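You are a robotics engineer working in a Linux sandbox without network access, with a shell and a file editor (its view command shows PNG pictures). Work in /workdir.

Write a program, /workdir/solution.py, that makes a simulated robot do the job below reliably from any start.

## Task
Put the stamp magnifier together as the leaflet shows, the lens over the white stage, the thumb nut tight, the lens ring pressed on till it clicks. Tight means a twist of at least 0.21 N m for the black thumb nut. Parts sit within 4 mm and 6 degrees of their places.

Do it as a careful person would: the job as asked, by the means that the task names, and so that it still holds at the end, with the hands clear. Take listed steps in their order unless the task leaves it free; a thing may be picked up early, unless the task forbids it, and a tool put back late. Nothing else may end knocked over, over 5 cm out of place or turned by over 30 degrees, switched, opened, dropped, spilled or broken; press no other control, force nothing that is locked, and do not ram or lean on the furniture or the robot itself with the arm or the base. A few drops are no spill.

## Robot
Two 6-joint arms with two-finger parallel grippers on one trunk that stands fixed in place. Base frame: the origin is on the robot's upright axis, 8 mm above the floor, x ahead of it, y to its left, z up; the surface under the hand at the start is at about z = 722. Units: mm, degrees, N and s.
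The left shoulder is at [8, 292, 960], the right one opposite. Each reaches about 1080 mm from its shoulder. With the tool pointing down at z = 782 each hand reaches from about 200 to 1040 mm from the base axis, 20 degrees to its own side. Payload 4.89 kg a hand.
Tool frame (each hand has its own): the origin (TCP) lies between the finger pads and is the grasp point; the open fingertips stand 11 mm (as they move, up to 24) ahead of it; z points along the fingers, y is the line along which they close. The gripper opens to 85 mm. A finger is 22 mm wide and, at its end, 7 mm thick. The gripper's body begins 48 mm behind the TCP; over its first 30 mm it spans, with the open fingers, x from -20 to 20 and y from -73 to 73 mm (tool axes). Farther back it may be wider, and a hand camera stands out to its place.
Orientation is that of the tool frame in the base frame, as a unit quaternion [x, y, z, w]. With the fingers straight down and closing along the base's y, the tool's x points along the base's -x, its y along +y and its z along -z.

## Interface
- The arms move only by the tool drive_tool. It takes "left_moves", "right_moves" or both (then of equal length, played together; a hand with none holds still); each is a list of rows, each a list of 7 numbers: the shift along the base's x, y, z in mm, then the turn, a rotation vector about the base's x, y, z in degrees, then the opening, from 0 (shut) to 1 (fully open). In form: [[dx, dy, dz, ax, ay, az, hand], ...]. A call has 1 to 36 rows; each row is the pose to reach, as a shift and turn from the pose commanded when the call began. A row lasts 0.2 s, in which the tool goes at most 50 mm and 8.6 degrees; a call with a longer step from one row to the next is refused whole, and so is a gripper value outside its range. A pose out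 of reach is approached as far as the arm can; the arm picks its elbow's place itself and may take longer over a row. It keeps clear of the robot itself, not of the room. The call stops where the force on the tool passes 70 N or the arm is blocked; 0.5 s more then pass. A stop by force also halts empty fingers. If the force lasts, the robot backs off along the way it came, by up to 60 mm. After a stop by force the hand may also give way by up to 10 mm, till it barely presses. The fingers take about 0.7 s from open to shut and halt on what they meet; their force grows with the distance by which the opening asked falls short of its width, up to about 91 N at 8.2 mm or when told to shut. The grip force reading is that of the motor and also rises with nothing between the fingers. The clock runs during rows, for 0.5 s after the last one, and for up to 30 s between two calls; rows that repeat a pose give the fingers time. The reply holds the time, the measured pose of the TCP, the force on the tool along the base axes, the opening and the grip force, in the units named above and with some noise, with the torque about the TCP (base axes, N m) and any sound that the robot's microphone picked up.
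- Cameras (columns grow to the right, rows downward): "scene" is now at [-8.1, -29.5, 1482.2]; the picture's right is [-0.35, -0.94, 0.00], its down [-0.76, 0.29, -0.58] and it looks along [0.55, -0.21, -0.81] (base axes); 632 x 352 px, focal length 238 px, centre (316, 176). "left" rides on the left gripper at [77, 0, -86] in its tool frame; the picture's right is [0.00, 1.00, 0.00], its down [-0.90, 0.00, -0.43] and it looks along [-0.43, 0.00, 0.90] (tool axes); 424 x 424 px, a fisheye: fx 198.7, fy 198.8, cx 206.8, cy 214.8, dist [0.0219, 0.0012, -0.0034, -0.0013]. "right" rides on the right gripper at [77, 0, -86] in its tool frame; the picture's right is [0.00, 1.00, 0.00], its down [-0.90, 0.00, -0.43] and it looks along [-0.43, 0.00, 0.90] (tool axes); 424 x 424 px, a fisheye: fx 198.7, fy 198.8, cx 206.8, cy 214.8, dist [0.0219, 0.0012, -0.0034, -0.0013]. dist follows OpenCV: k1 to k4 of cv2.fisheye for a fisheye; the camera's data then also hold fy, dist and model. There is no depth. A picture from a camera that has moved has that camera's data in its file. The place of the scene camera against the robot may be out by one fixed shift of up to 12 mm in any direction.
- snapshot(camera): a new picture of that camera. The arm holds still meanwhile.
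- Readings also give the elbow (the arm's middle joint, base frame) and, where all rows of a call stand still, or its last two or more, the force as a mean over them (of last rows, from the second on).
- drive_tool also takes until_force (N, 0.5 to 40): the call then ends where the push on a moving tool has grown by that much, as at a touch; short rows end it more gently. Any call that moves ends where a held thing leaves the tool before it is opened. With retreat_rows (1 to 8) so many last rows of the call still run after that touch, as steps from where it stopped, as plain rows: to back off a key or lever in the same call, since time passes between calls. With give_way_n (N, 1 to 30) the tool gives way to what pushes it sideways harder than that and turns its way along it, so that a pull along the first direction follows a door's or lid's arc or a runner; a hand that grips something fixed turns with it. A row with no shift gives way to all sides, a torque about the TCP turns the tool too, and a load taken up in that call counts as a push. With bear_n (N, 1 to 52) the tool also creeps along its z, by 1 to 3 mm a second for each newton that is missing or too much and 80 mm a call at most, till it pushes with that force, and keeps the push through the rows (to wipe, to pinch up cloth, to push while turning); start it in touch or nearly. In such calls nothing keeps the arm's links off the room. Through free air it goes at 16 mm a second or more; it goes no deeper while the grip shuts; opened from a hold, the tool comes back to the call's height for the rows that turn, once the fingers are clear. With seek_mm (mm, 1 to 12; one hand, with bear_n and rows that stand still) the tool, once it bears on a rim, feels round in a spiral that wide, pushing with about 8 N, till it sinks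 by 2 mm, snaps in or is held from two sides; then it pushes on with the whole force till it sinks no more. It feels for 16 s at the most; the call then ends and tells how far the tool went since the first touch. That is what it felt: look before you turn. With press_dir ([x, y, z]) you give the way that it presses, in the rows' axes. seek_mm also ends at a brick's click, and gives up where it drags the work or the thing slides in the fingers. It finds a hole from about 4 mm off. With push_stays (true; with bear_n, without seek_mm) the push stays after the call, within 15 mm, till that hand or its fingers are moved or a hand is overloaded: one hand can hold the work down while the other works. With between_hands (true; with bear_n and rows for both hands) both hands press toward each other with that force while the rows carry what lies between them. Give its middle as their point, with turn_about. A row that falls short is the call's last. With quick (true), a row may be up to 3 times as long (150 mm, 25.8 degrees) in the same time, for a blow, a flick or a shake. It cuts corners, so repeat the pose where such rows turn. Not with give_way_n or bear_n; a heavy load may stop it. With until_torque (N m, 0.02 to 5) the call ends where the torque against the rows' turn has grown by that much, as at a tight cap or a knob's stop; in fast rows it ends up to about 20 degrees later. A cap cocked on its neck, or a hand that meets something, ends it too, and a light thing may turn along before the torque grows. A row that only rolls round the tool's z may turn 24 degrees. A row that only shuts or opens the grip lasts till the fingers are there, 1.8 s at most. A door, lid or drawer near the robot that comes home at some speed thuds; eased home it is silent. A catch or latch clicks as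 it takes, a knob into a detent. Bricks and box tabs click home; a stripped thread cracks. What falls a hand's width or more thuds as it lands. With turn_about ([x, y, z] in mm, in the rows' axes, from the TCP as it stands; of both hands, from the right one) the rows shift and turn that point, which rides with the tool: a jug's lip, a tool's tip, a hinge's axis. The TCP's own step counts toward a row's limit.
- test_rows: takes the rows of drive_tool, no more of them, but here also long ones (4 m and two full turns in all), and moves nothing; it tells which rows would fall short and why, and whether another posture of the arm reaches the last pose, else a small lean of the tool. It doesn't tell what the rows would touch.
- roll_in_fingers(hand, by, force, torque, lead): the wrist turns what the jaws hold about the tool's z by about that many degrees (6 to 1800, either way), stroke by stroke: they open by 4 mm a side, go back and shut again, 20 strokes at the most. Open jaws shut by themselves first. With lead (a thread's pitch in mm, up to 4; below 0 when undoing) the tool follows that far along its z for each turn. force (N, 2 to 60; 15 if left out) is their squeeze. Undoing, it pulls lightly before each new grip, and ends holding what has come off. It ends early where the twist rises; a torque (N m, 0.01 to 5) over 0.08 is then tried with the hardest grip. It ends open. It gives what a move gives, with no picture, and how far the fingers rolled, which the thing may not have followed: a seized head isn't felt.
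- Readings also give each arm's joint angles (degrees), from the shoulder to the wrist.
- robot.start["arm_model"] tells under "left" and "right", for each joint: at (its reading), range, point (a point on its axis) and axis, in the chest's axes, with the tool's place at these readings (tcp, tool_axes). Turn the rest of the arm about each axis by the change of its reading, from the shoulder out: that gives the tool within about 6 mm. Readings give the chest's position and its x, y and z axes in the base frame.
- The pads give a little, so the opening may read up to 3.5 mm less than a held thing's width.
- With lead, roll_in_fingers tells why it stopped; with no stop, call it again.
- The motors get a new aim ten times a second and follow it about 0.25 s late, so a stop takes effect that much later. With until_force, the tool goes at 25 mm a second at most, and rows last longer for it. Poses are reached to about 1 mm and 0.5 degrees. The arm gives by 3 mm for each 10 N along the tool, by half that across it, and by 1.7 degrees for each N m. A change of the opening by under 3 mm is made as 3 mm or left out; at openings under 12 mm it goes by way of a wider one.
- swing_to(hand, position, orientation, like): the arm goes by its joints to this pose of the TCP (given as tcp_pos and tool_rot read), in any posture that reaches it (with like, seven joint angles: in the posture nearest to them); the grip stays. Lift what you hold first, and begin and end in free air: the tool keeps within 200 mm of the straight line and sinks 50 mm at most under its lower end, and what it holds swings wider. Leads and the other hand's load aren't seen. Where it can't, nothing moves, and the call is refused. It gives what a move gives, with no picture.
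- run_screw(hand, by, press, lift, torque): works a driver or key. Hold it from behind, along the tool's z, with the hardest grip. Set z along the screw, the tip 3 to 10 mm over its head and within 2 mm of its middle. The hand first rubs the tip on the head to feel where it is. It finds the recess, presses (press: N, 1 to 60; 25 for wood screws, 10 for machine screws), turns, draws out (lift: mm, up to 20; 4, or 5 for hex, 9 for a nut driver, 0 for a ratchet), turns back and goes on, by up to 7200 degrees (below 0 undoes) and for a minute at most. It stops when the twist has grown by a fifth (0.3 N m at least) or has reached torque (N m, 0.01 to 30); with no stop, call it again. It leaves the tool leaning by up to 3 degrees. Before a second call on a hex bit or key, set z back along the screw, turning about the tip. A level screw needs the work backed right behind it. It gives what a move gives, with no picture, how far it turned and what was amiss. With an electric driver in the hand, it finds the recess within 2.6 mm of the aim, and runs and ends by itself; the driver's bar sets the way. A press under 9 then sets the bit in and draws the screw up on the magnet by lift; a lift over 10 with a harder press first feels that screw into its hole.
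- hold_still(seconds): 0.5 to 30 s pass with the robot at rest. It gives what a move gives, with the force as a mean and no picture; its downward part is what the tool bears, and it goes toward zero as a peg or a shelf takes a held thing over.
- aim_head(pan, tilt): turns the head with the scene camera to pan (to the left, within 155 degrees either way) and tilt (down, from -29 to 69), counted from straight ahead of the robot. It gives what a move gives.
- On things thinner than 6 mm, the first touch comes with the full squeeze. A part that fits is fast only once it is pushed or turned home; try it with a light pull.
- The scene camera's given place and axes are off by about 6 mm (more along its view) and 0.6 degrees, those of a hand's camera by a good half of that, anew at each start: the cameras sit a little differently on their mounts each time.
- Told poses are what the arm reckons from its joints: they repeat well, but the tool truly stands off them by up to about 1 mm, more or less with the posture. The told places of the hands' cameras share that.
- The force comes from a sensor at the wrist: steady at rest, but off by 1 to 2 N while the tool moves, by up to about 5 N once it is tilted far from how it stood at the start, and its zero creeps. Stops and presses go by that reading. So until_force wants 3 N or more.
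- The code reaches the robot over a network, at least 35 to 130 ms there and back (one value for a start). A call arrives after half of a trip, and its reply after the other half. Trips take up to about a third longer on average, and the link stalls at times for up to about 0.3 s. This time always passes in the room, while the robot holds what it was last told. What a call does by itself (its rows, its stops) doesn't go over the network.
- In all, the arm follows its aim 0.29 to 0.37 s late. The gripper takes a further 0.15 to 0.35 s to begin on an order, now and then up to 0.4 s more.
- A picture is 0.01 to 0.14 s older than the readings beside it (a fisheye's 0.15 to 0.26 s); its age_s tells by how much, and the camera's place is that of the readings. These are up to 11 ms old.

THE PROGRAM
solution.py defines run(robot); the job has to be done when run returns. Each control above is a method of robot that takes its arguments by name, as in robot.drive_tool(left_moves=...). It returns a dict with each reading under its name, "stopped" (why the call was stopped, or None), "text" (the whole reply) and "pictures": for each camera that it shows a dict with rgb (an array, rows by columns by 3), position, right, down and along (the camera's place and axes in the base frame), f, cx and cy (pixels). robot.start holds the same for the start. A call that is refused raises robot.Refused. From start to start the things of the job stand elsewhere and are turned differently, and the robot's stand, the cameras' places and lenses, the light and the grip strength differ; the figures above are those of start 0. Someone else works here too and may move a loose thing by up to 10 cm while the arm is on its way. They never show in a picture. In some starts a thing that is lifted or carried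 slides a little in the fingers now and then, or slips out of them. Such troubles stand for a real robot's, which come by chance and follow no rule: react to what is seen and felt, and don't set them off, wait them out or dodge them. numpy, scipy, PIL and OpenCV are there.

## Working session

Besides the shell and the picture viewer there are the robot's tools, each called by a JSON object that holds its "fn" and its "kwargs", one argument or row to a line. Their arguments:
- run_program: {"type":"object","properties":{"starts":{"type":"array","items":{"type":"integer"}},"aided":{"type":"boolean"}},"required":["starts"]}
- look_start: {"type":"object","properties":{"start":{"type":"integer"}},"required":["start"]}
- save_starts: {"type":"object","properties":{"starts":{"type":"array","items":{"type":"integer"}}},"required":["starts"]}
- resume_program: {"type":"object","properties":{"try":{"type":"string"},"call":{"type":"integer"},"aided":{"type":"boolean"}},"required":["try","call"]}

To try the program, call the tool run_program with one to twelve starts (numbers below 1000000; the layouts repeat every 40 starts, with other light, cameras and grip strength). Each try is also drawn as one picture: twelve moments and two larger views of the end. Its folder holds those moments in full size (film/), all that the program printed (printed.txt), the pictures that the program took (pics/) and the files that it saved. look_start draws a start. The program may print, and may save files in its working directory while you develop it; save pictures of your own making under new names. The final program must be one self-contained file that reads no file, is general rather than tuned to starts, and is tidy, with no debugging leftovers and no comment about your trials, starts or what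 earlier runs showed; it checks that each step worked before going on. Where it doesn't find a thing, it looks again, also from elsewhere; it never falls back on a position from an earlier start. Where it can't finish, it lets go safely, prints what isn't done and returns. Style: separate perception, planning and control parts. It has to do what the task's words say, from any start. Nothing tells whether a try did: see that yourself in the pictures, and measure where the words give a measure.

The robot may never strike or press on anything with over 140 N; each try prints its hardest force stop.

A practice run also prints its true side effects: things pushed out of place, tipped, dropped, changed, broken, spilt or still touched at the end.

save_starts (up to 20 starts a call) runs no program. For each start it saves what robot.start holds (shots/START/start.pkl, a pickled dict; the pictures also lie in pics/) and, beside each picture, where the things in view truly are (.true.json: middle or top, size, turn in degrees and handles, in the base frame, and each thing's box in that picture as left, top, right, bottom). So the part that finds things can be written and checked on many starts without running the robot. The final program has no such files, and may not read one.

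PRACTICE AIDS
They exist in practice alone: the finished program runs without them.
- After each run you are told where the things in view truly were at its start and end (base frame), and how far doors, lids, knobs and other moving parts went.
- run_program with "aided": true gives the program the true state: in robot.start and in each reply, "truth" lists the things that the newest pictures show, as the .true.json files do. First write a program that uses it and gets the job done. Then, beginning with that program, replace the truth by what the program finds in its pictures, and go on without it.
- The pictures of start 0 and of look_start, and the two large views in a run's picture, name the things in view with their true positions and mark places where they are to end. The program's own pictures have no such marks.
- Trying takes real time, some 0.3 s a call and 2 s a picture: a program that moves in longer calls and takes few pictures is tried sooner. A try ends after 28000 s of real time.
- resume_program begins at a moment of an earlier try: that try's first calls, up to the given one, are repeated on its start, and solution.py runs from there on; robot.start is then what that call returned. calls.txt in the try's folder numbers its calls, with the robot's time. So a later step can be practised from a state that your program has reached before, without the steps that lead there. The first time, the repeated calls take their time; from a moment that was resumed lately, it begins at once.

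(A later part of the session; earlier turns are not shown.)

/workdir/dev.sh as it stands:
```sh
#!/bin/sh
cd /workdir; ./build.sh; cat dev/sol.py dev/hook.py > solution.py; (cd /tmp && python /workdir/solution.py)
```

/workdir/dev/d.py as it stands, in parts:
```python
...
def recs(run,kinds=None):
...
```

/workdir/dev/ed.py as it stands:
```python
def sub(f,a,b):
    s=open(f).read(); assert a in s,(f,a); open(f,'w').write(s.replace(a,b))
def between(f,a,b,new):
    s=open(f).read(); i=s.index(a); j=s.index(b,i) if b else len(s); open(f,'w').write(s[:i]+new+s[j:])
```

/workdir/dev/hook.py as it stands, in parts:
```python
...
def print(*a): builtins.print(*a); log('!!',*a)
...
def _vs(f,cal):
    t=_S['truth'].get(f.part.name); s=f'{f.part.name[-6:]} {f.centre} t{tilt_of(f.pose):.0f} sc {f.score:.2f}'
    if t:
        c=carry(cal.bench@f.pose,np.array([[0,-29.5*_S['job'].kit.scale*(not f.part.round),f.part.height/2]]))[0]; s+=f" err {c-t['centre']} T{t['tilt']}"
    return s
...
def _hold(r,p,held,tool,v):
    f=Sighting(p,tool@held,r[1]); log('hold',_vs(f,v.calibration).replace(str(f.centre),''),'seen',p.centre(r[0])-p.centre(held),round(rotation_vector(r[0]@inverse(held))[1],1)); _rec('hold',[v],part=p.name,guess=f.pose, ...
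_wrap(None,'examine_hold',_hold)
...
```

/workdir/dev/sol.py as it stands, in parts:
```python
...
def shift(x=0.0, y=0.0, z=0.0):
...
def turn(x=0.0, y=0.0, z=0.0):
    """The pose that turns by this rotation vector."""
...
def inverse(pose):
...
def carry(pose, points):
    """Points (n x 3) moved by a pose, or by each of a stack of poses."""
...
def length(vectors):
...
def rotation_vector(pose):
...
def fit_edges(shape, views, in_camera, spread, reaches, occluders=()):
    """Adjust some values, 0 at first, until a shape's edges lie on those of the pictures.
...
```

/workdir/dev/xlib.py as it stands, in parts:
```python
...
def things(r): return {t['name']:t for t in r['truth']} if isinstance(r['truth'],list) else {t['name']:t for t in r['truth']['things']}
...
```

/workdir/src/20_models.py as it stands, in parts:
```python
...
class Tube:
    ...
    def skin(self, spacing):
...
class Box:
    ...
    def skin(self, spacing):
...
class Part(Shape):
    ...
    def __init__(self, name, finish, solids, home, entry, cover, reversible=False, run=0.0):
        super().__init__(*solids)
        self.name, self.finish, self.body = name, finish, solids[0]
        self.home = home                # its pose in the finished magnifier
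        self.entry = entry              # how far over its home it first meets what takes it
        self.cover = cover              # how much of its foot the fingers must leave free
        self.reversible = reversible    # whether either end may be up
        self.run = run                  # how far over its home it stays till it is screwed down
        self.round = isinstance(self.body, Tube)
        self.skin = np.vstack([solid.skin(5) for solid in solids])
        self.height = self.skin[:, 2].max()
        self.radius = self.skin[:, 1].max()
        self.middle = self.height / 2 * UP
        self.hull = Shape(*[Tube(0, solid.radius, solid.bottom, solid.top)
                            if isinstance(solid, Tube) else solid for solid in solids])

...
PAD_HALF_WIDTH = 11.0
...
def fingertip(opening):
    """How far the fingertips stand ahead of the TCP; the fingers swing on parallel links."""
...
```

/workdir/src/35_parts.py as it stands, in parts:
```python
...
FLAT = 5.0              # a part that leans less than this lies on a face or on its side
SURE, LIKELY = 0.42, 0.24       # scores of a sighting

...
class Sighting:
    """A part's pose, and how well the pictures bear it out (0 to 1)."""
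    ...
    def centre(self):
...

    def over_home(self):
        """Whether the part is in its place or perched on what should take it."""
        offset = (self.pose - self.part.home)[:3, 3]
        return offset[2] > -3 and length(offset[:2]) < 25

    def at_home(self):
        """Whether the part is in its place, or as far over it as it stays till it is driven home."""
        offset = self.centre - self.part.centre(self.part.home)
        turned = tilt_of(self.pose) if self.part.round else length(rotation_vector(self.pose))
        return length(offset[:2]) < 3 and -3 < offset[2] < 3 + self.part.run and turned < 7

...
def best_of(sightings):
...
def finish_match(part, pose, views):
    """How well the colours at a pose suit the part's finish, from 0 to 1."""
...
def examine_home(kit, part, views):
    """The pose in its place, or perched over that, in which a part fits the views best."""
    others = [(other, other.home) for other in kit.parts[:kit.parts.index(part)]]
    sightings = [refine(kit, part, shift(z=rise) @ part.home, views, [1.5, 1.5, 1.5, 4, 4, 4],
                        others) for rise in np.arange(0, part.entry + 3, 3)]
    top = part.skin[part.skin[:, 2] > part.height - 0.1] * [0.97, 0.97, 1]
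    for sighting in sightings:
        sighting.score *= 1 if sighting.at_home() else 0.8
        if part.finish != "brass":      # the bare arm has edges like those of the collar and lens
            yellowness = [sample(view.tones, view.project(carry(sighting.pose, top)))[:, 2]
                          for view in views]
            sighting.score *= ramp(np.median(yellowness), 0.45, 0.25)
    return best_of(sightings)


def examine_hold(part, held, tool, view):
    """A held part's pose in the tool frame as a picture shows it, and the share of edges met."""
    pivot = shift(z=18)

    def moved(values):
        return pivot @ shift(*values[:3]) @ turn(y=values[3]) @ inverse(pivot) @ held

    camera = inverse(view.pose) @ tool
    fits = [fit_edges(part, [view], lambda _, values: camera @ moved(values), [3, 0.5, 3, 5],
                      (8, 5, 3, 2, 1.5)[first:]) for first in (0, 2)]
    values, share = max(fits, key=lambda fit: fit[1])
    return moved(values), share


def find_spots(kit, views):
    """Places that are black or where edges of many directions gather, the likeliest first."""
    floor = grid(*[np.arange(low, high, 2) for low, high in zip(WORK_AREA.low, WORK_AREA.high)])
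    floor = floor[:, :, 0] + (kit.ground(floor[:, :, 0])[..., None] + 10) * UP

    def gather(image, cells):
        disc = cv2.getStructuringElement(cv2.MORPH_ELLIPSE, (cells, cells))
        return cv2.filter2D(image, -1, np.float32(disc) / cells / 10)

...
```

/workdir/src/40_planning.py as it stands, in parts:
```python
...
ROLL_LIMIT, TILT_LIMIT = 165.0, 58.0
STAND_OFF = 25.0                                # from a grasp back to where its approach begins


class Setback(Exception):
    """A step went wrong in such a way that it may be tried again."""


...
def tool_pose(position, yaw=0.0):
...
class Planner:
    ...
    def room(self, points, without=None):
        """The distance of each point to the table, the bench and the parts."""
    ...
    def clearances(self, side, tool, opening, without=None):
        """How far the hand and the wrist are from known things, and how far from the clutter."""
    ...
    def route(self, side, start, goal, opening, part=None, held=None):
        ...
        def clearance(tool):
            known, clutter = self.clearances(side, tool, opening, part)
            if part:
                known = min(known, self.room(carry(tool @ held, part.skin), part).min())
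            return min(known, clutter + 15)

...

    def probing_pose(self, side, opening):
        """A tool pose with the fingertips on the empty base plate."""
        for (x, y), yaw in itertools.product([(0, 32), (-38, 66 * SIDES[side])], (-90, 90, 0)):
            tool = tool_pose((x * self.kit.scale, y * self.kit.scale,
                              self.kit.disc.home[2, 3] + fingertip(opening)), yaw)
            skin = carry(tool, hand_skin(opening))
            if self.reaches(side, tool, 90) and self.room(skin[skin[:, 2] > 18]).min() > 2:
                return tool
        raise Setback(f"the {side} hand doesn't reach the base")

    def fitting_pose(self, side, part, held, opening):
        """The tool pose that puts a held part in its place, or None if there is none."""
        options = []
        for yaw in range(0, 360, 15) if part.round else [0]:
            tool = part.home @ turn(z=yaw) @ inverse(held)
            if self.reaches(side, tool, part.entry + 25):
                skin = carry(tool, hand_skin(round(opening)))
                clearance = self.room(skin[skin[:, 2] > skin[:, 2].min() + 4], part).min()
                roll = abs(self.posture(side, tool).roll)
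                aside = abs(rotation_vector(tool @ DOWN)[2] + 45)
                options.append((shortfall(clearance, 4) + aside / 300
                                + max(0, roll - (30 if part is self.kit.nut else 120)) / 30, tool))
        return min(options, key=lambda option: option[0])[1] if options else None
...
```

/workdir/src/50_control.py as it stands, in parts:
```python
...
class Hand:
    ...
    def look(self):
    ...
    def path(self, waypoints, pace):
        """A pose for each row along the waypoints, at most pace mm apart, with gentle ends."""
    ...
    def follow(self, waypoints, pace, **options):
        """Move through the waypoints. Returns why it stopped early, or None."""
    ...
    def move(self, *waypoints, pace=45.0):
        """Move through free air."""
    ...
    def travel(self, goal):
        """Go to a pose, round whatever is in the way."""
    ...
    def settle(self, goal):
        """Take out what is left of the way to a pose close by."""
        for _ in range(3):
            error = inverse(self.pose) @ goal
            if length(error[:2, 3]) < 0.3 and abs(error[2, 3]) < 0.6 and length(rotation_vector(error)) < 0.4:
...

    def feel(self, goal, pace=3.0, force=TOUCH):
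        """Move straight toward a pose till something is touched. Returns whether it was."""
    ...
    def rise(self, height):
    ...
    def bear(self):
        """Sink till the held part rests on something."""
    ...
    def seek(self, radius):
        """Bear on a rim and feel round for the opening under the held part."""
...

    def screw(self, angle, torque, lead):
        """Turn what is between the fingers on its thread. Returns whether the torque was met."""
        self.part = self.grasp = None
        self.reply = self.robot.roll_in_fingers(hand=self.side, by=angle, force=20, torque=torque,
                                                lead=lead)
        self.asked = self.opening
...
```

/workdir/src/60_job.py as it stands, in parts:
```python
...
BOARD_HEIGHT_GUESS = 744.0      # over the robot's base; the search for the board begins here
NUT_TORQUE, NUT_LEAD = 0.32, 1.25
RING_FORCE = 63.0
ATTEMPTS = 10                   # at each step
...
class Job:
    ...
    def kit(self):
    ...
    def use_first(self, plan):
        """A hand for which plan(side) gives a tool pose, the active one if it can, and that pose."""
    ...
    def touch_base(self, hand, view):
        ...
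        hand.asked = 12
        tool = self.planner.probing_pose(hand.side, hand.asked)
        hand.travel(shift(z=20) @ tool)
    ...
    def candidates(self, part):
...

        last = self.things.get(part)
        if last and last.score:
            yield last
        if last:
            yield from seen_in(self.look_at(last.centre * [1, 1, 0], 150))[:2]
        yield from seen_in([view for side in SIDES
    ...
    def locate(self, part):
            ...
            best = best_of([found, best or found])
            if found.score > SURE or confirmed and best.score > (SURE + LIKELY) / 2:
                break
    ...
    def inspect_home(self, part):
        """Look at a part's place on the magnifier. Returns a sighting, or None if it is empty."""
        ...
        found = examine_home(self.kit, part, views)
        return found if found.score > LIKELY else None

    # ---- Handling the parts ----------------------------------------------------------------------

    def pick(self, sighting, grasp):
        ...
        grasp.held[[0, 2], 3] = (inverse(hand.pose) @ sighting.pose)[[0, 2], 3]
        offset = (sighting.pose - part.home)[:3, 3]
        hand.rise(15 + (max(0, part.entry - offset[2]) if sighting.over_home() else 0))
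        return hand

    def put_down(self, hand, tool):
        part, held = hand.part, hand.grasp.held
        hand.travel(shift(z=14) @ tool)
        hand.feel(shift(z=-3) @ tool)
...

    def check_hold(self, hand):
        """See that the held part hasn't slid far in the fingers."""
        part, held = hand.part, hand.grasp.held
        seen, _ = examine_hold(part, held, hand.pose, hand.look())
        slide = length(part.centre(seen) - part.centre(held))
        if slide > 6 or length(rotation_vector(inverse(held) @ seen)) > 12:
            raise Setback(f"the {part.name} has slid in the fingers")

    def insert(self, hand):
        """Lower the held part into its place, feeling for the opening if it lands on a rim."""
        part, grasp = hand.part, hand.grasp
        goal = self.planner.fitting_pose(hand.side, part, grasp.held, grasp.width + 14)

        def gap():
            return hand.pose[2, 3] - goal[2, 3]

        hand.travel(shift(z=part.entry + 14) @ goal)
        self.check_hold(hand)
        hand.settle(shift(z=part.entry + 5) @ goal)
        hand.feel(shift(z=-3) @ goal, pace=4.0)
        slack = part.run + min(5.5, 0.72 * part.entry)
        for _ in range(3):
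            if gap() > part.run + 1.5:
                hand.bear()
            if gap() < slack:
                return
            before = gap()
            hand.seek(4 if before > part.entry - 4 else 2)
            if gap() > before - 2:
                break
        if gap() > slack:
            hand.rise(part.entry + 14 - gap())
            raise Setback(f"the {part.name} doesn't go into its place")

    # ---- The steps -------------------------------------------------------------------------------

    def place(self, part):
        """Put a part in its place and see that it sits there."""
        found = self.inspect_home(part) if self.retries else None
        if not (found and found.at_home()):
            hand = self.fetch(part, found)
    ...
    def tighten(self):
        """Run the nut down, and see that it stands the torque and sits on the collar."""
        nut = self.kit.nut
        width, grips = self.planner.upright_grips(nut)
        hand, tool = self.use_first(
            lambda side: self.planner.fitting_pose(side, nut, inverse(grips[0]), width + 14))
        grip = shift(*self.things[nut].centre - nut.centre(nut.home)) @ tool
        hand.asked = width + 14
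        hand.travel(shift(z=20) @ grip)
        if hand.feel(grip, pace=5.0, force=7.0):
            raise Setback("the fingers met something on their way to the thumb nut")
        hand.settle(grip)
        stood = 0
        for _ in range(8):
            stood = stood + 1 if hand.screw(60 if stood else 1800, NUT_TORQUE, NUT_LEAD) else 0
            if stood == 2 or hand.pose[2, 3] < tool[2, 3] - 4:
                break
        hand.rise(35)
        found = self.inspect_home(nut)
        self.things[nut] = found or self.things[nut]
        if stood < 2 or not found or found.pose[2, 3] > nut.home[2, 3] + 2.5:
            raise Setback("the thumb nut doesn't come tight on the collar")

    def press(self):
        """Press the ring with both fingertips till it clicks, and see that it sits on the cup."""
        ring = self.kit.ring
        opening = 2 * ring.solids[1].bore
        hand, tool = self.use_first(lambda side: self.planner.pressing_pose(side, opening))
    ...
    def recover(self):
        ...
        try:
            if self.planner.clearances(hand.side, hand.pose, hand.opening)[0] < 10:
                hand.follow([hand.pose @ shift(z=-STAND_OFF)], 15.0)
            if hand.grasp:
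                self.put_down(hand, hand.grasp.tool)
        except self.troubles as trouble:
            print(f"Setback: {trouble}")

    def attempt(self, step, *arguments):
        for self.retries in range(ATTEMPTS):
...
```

```bash
cd /workdir && python - <<'P'
import sys; sys.path.insert(0,'dev')
from ed import *
f='src/35_parts.py'
between(f,'def examine_hold(','def find_spots','''def examine_hold(part, held, tool, view):
    """The pose in the tool frame of a held part, which may have slid down between the fingers."""
    pivot, camera = shift(z=18), inverse(view.pose) @ tool

    def fit(slide):
        def moved(values):
            return (pivot @ shift(*values[:3]) @ turn(y=values[3]) @ inverse(pivot)
                    @ shift(z=slide) @ held)

        values, share = fit_edges(part, [view], lambda _, values: camera @ moved(values),
                                  [0.8, 0.5, 3, 5], (5, 3, 2, 1.5))
        return Sighting(part, moved(values), share * (0.85 if slide else 1))

    return best_of(map(fit, np.arange(0, part.grip_depth, 3)))


''')
sub(f,'''        if part.finish != "brass":      # the bare''','''        if part.finish == "enamel":
            sighting.score *= finish_match(part, sighting.pose, views)
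        elif part.finish != "brass":    # the bare''')
sub('src/20_models.py','''        self.radius = self.skin[:, 1].max()
''','''        self.grip_depth = self.height - cover
        self.radius = self.skin[:, 1].max()
''')
f='src/40_planning.py'
between(f,'    def probing_pose(','    def fitting_pose(','''    def probing_pose(self, opening):
        """A tool pose with the fingertips on the near side of the base plate."""
        plate = self.kit.plate
        return tool_pose((plate.low[0] + PAD_HALF_WIDTH, 0, plate.high[2] + fingertip(opening)))

''')
sub(f,'''self.room(carry(tool @ held, part.skin), part).min())''','''self.room(carry(tool @ held, part.skin), part).min() - SAG)''')
sub(f,'''

class Setback''','''SAG = 12.0                                      # how far a carried part may slide in the fingers


class Setback''')
sub(f,"approach beginsSAG","approach begins\nSAG") if "approach beginsSAG" in open(f).read() else None
f='src/50_control.py'
between(f,'        for _ in range(3):\n            error','    def feel(','''        for _ in range(2):
            error = inverse(self.pose) @ goal
            if length(error[:3, 3] * [1, 1, 0.5]) > 0.5 or length(rotation_vector(error)) > 0.5:
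                self.move(goal, pace=15.0)

''')
sub(f,'def screw(self, angle, torque, lead):','def screw(self, angle, squeeze, torque, lead):')
sub(f,'''by=angle, force=20, torque=torque,
                                                lead=lead)''','''by=angle, force=squeeze,
                                                torque=torque, lead=lead)''')
f='src/60_job.py'
sub(f,'probing_pose(hand.side, hand.asked)','probing_pose(hand.asked)')
sub(f,'NUT_TORQUE, NUT_LEAD = 0.32, 1.25\n','NUT_LEAD = 1.25\nNUT_TORQUES = 0.30, 0.27, 0.25  # N m; the later ones are for pads that slip before the first\n')
between(f,'    def check_hold(','    # ---- The steps','''    def check_hold(self, hand):
        """Measure how far the held part has slid down in the fingers, and allow for it."""
        part, held = hand.part, hand.grasp.held
        seen = examine_hold(part, held, hand.pose, hand.look())
        across, _, down = seen.centre - part.centre(held)
        if abs(across) > 4 or length(rotation_vector(inverse(held) @ seen.pose)) > 12:
            raise Setback(f"the {part.name} has turned in the fingers")
        if down > 2.5:
            held[2, 3] += down

    def insert(self, hand):
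        """Lower the held part into its place, feeling for the opening if it lands on a rim."""
        part, grasp = hand.part, hand.grasp
        goal = self.planner.fitting_pose(hand.side, part, grasp.held, grasp.width + 14)

        def gap():
            return (hand.pose @ grasp.held - part.home)[2, 3]

        hand.travel(shift(z=part.entry + part.grip_depth + 4) @ goal)
        self.check_hold(hand)
        hand.settle(shift(z=hand.pose[2, 3] - goal[2, 3] - gap() + part.entry + 5) @ goal)
        hand.feel(shift(z=-3) @ goal, pace=4.0)
        slack = part.run + min(0.72 * (part.entry - part.run), 0.7 * max(part.grip_depth, 8))
        for _ in range(3):
            if gap() > part.run + 1.5:
                hand.bear()
            if slack < gap() < part.entry - 4:
                self.check_hold(hand)
            if gap() < slack:
                return
            before = gap()
            hand.seek(4 if before > part.entry - 4 else 2)
            if gap() > before - 2:
                break
        if gap() > slack:
            raise Setback(f"the {part.name} doesn't go into its place")

''')
sub(f,'''        offset = (sighting.pose - part.home)[:3, 3]
        hand.rise(15 + (max(0, part.entry - offset[2]) if sighting.over_home() else 0))
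        return hand
''','''        self.lift(hand)
        return hand

    def lift(self, hand):
        """Raise the held part off its ground, or off the magnifier."""
        part, pose = hand.part, hand.pose @ hand.grasp.held
        offset = (pose - part.home)[:3, 3]
        engaged = length(offset[:2]) < 15 and -3 < offset[2] < part.entry
        hand.rise(15 + (part.entry - offset[2] if engaged else 0))
''')
between('src/35_parts.py','    def over_home(','    def at_home(','')
sub(f,'hand.travel(shift(z=14) @ tool)','hand.travel(shift(z=SAG + 10) @ tool)')
sub(f,'''        found = self.inspect_home(part) if self.retries else None
''','''        last = self.things.get(part)
        found = self.inspect_home(part) if self.retries else None
        if last and length((last.pose - part.home)[:2, 3]) > 40:
            found = None
''')
between(f,'        nut = self.kit.nut\n        width, grips','    def press(','''        nut = self.kit.nut
        opening, torque = 2 * nut.radius + 14, NUT_TORQUES[min(self.retries, 2)]
        held = inverse(tool_pose((0, 0, fingertip(2 * nut.radius))))
        hand, tool = self.use_first(
            lambda side: self.planner.fitting_pose(side, nut, held, opening))
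        grip = shift(*self.things[nut].centre - nut.centre(nut.home)) @ tool
        hand.asked = opening
        hand.travel(shift(z=STAND_OFF) @ grip)
        if hand.feel(grip, pace=5.0, force=7.0):
            raise Setback("the fingers met something on their way to the thumb nut")
        hand.settle(grip)
        stood = 0
        for _ in range(7):
            seated = stood or self.retries
            met = hand.screw(240 if seated else 1800, 60 if seated else 35, torque, NUT_LEAD)
            stood = stood + 1 if met else 0
            if stood == 2 or hand.pose[2, 3] < tool[2, 3] - 3.5:
                break
        hand.rise(40)
        found = self.inspect_home(nut)
        self.things[nut] = found or self.things[nut]
        if stood < 2 or not found or found.pose[2, 3] > nut.home[2, 3] + 3.5:
            raise Setback("the thumb nut doesn't come tight on the collar")

''')
sub(f,'''            if self.planner.clearances(hand.side, hand.pose, hand.opening)[0] < 10:
                hand.follow([hand.pose @ shift(z=-STAND_OFF)], 15.0)
            if hand.grasp:
                self.put_down(hand, hand.grasp.tool)
''','''            if hand.grasp:
                self.lift(hand)
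                self.put_down(hand, hand.grasp.tool)
            elif self.planner.clearances(hand.side, hand.pose, hand.opening)[0] < 10:
                hand.follow([hand.pose @ shift(z=-STAND_OFF)], 15.0)
''')
sub('src/35_parts.py','-3 < offset[2] < 3 + self.part.run','-3 < offset[2] < 3.5 + self.part.run')
sub('src/20_models.py','run=6)','run=7.5)')
sub('dev/hook.py','''    f=Sighting(p,tool@held,r[1]);''','''    r=r.pose,r.score
    f=Sighting(p,tool@held,r[1]);''')
P
./dev.sh; sed -n 8,18p src/40_planning.py
cat > dev/t4.py <<'P'
from d import *
np.set_printoptions(precision=1)
R={}; H=[]
for run in sorted(glob.glob('runs/'+sys.argv[1])):
    for r in recs(run,['home']):
        K=r['K']; i=K.parts.index(r['P']); V=r['V']()
        for j in {i,min(i+1,6),5 if i==3 else i}:
            f=examine_home(K,K.parts[j],V); R.setdefault((K.parts[j].name[-6:],j==i),[]).append(f'{f.score:.2f}'[1:]+'H'*int(f.at_home()))
    for r in recs(run,['hold']):
        p=r['P']; held=inverse(r['tool'])@r['guess']; f=examine_hold(p,held,r['tool'],r['V']()[0]); d=f.centre-p.centre(held); a=length(rotation_vector(inverse(held)@f.pose))
        H.append([*d,a,f.score])
        if abs(d).max()>2 or a>7: print(run,p.name,d,round(a),round(f.score,2))
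for k in sorted(R): print(k,*sorted(R[k],reverse=not k[1])[:9])
print(len(H),np.percentile(H,[2,50,98],axis=0).tolist().__repr__()[:0],np.percentile(H,[2,50,98],axis=0))
P
python dev/t4.py '01[45]_start[1238]*' 2>&1 | tail -22
```

```text
ARM_SPAN = 200.0, 802.0                         # from the shoulder to the wrist, with ease
TRUNK_FRONT = 255.0                             # the wrist stays ahead of this
CROSS_LIMIT = 140.0                             # how far a hand may go into the other's half
ROLL_LIMIT, TILT_LIMIT = 165.0, 58.0
STAND_OFF = 25.0                                # from a grasp back to where its approach begins
SAG = 12.0                                      # how far a carried part may slide in the fingers


class Setback(Exception):
    """A step went wrong in such a way that it may be tried again."""

Traceback (most recent call last):
  File "/workdir/dev/t4.py", line 5, in <module>
    for r in recs(run,['home']):
             ~~~~^^^^^^^^^^^^^^
  File "/workdir/dev/d.py", line 49, in recs
    R=pickle.load(open(f'{run}/rec.pkl','rb')); F=sorted(glob.glob(f'{run}/pics/*.png'),key=lambda f:int(f.split('/')[-1].split('_')[0]))[3:]
                  ~~~~^^^^^^^^^^^^^^^^^^^^^^^
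FileNotFoundError: [Errno 2] No such file or directory: 'runs/015_start11/rec.pkl'
```

```bash
cd /workdir && mv runs/015_start11 runs/x015_start11; python dev/t4.py '01[45]_start*' 2>&1 | tail -22
```

```text
runs/015_start33 height sleeve [-0.8  0.5 16. ] 1 0.43
('collar', False) .20H .18 .13H
('collar', True) .39H .42H .46H
('e disc', True) .00H .70H .74H
('mb nut', False) .08H .08H .08H
('mb nut', True) .39H .41H .42H .42H .42H .43H .45H .45H .47H
('ns arm', False) .11H .10H .08 .08
('ns arm', True) .53H .54H .61H
('r lens', False) .32 .31 .27H .26H .23H .23H .22H .21H .00H
('r lens', True) .44H .47H .52H
('s ring', False) .21H .20H .18H
('s ring', True) .47H .49H .50H .50H .54H .54H
('sleeve', False) .07 .06 .04
('sleeve', True) .11 .52H .53H .54H
55  [[-0.9 -0.3 -1.6  0.   0.3]
 [-0.3  0.2 -0.6  1.   0.5]
 [ 0.4  0.6  1.4  4.3  0.7]]
```

```bash
cd /workdir && python - <<'P'
import sys; sys.path.insert(0,'dev')
from ed import *
f='src/60_job.py'
sub(f,'seated = stood or self.retries','seated = stood or grip[2, 3] < tool[2, 3] + 3.5')
sub(f,'return found if found.score > LIKELY else None\n\n    # ---- Handling','return found if found.score > FAIR else None\n\n    # ---- Handling')
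sub(f,'best.score > (SURE + LIKELY) / 2','best.score > FAIR')
sub('src/35_parts.py','SURE, LIKELY = 0.42, 0.24       # scores of a sighting','SURE, FAIR, LIKELY = 0.42, 0.31, 0.24       # scores of a sighting')
P
./dev.sh
```

```text
(no output)
```

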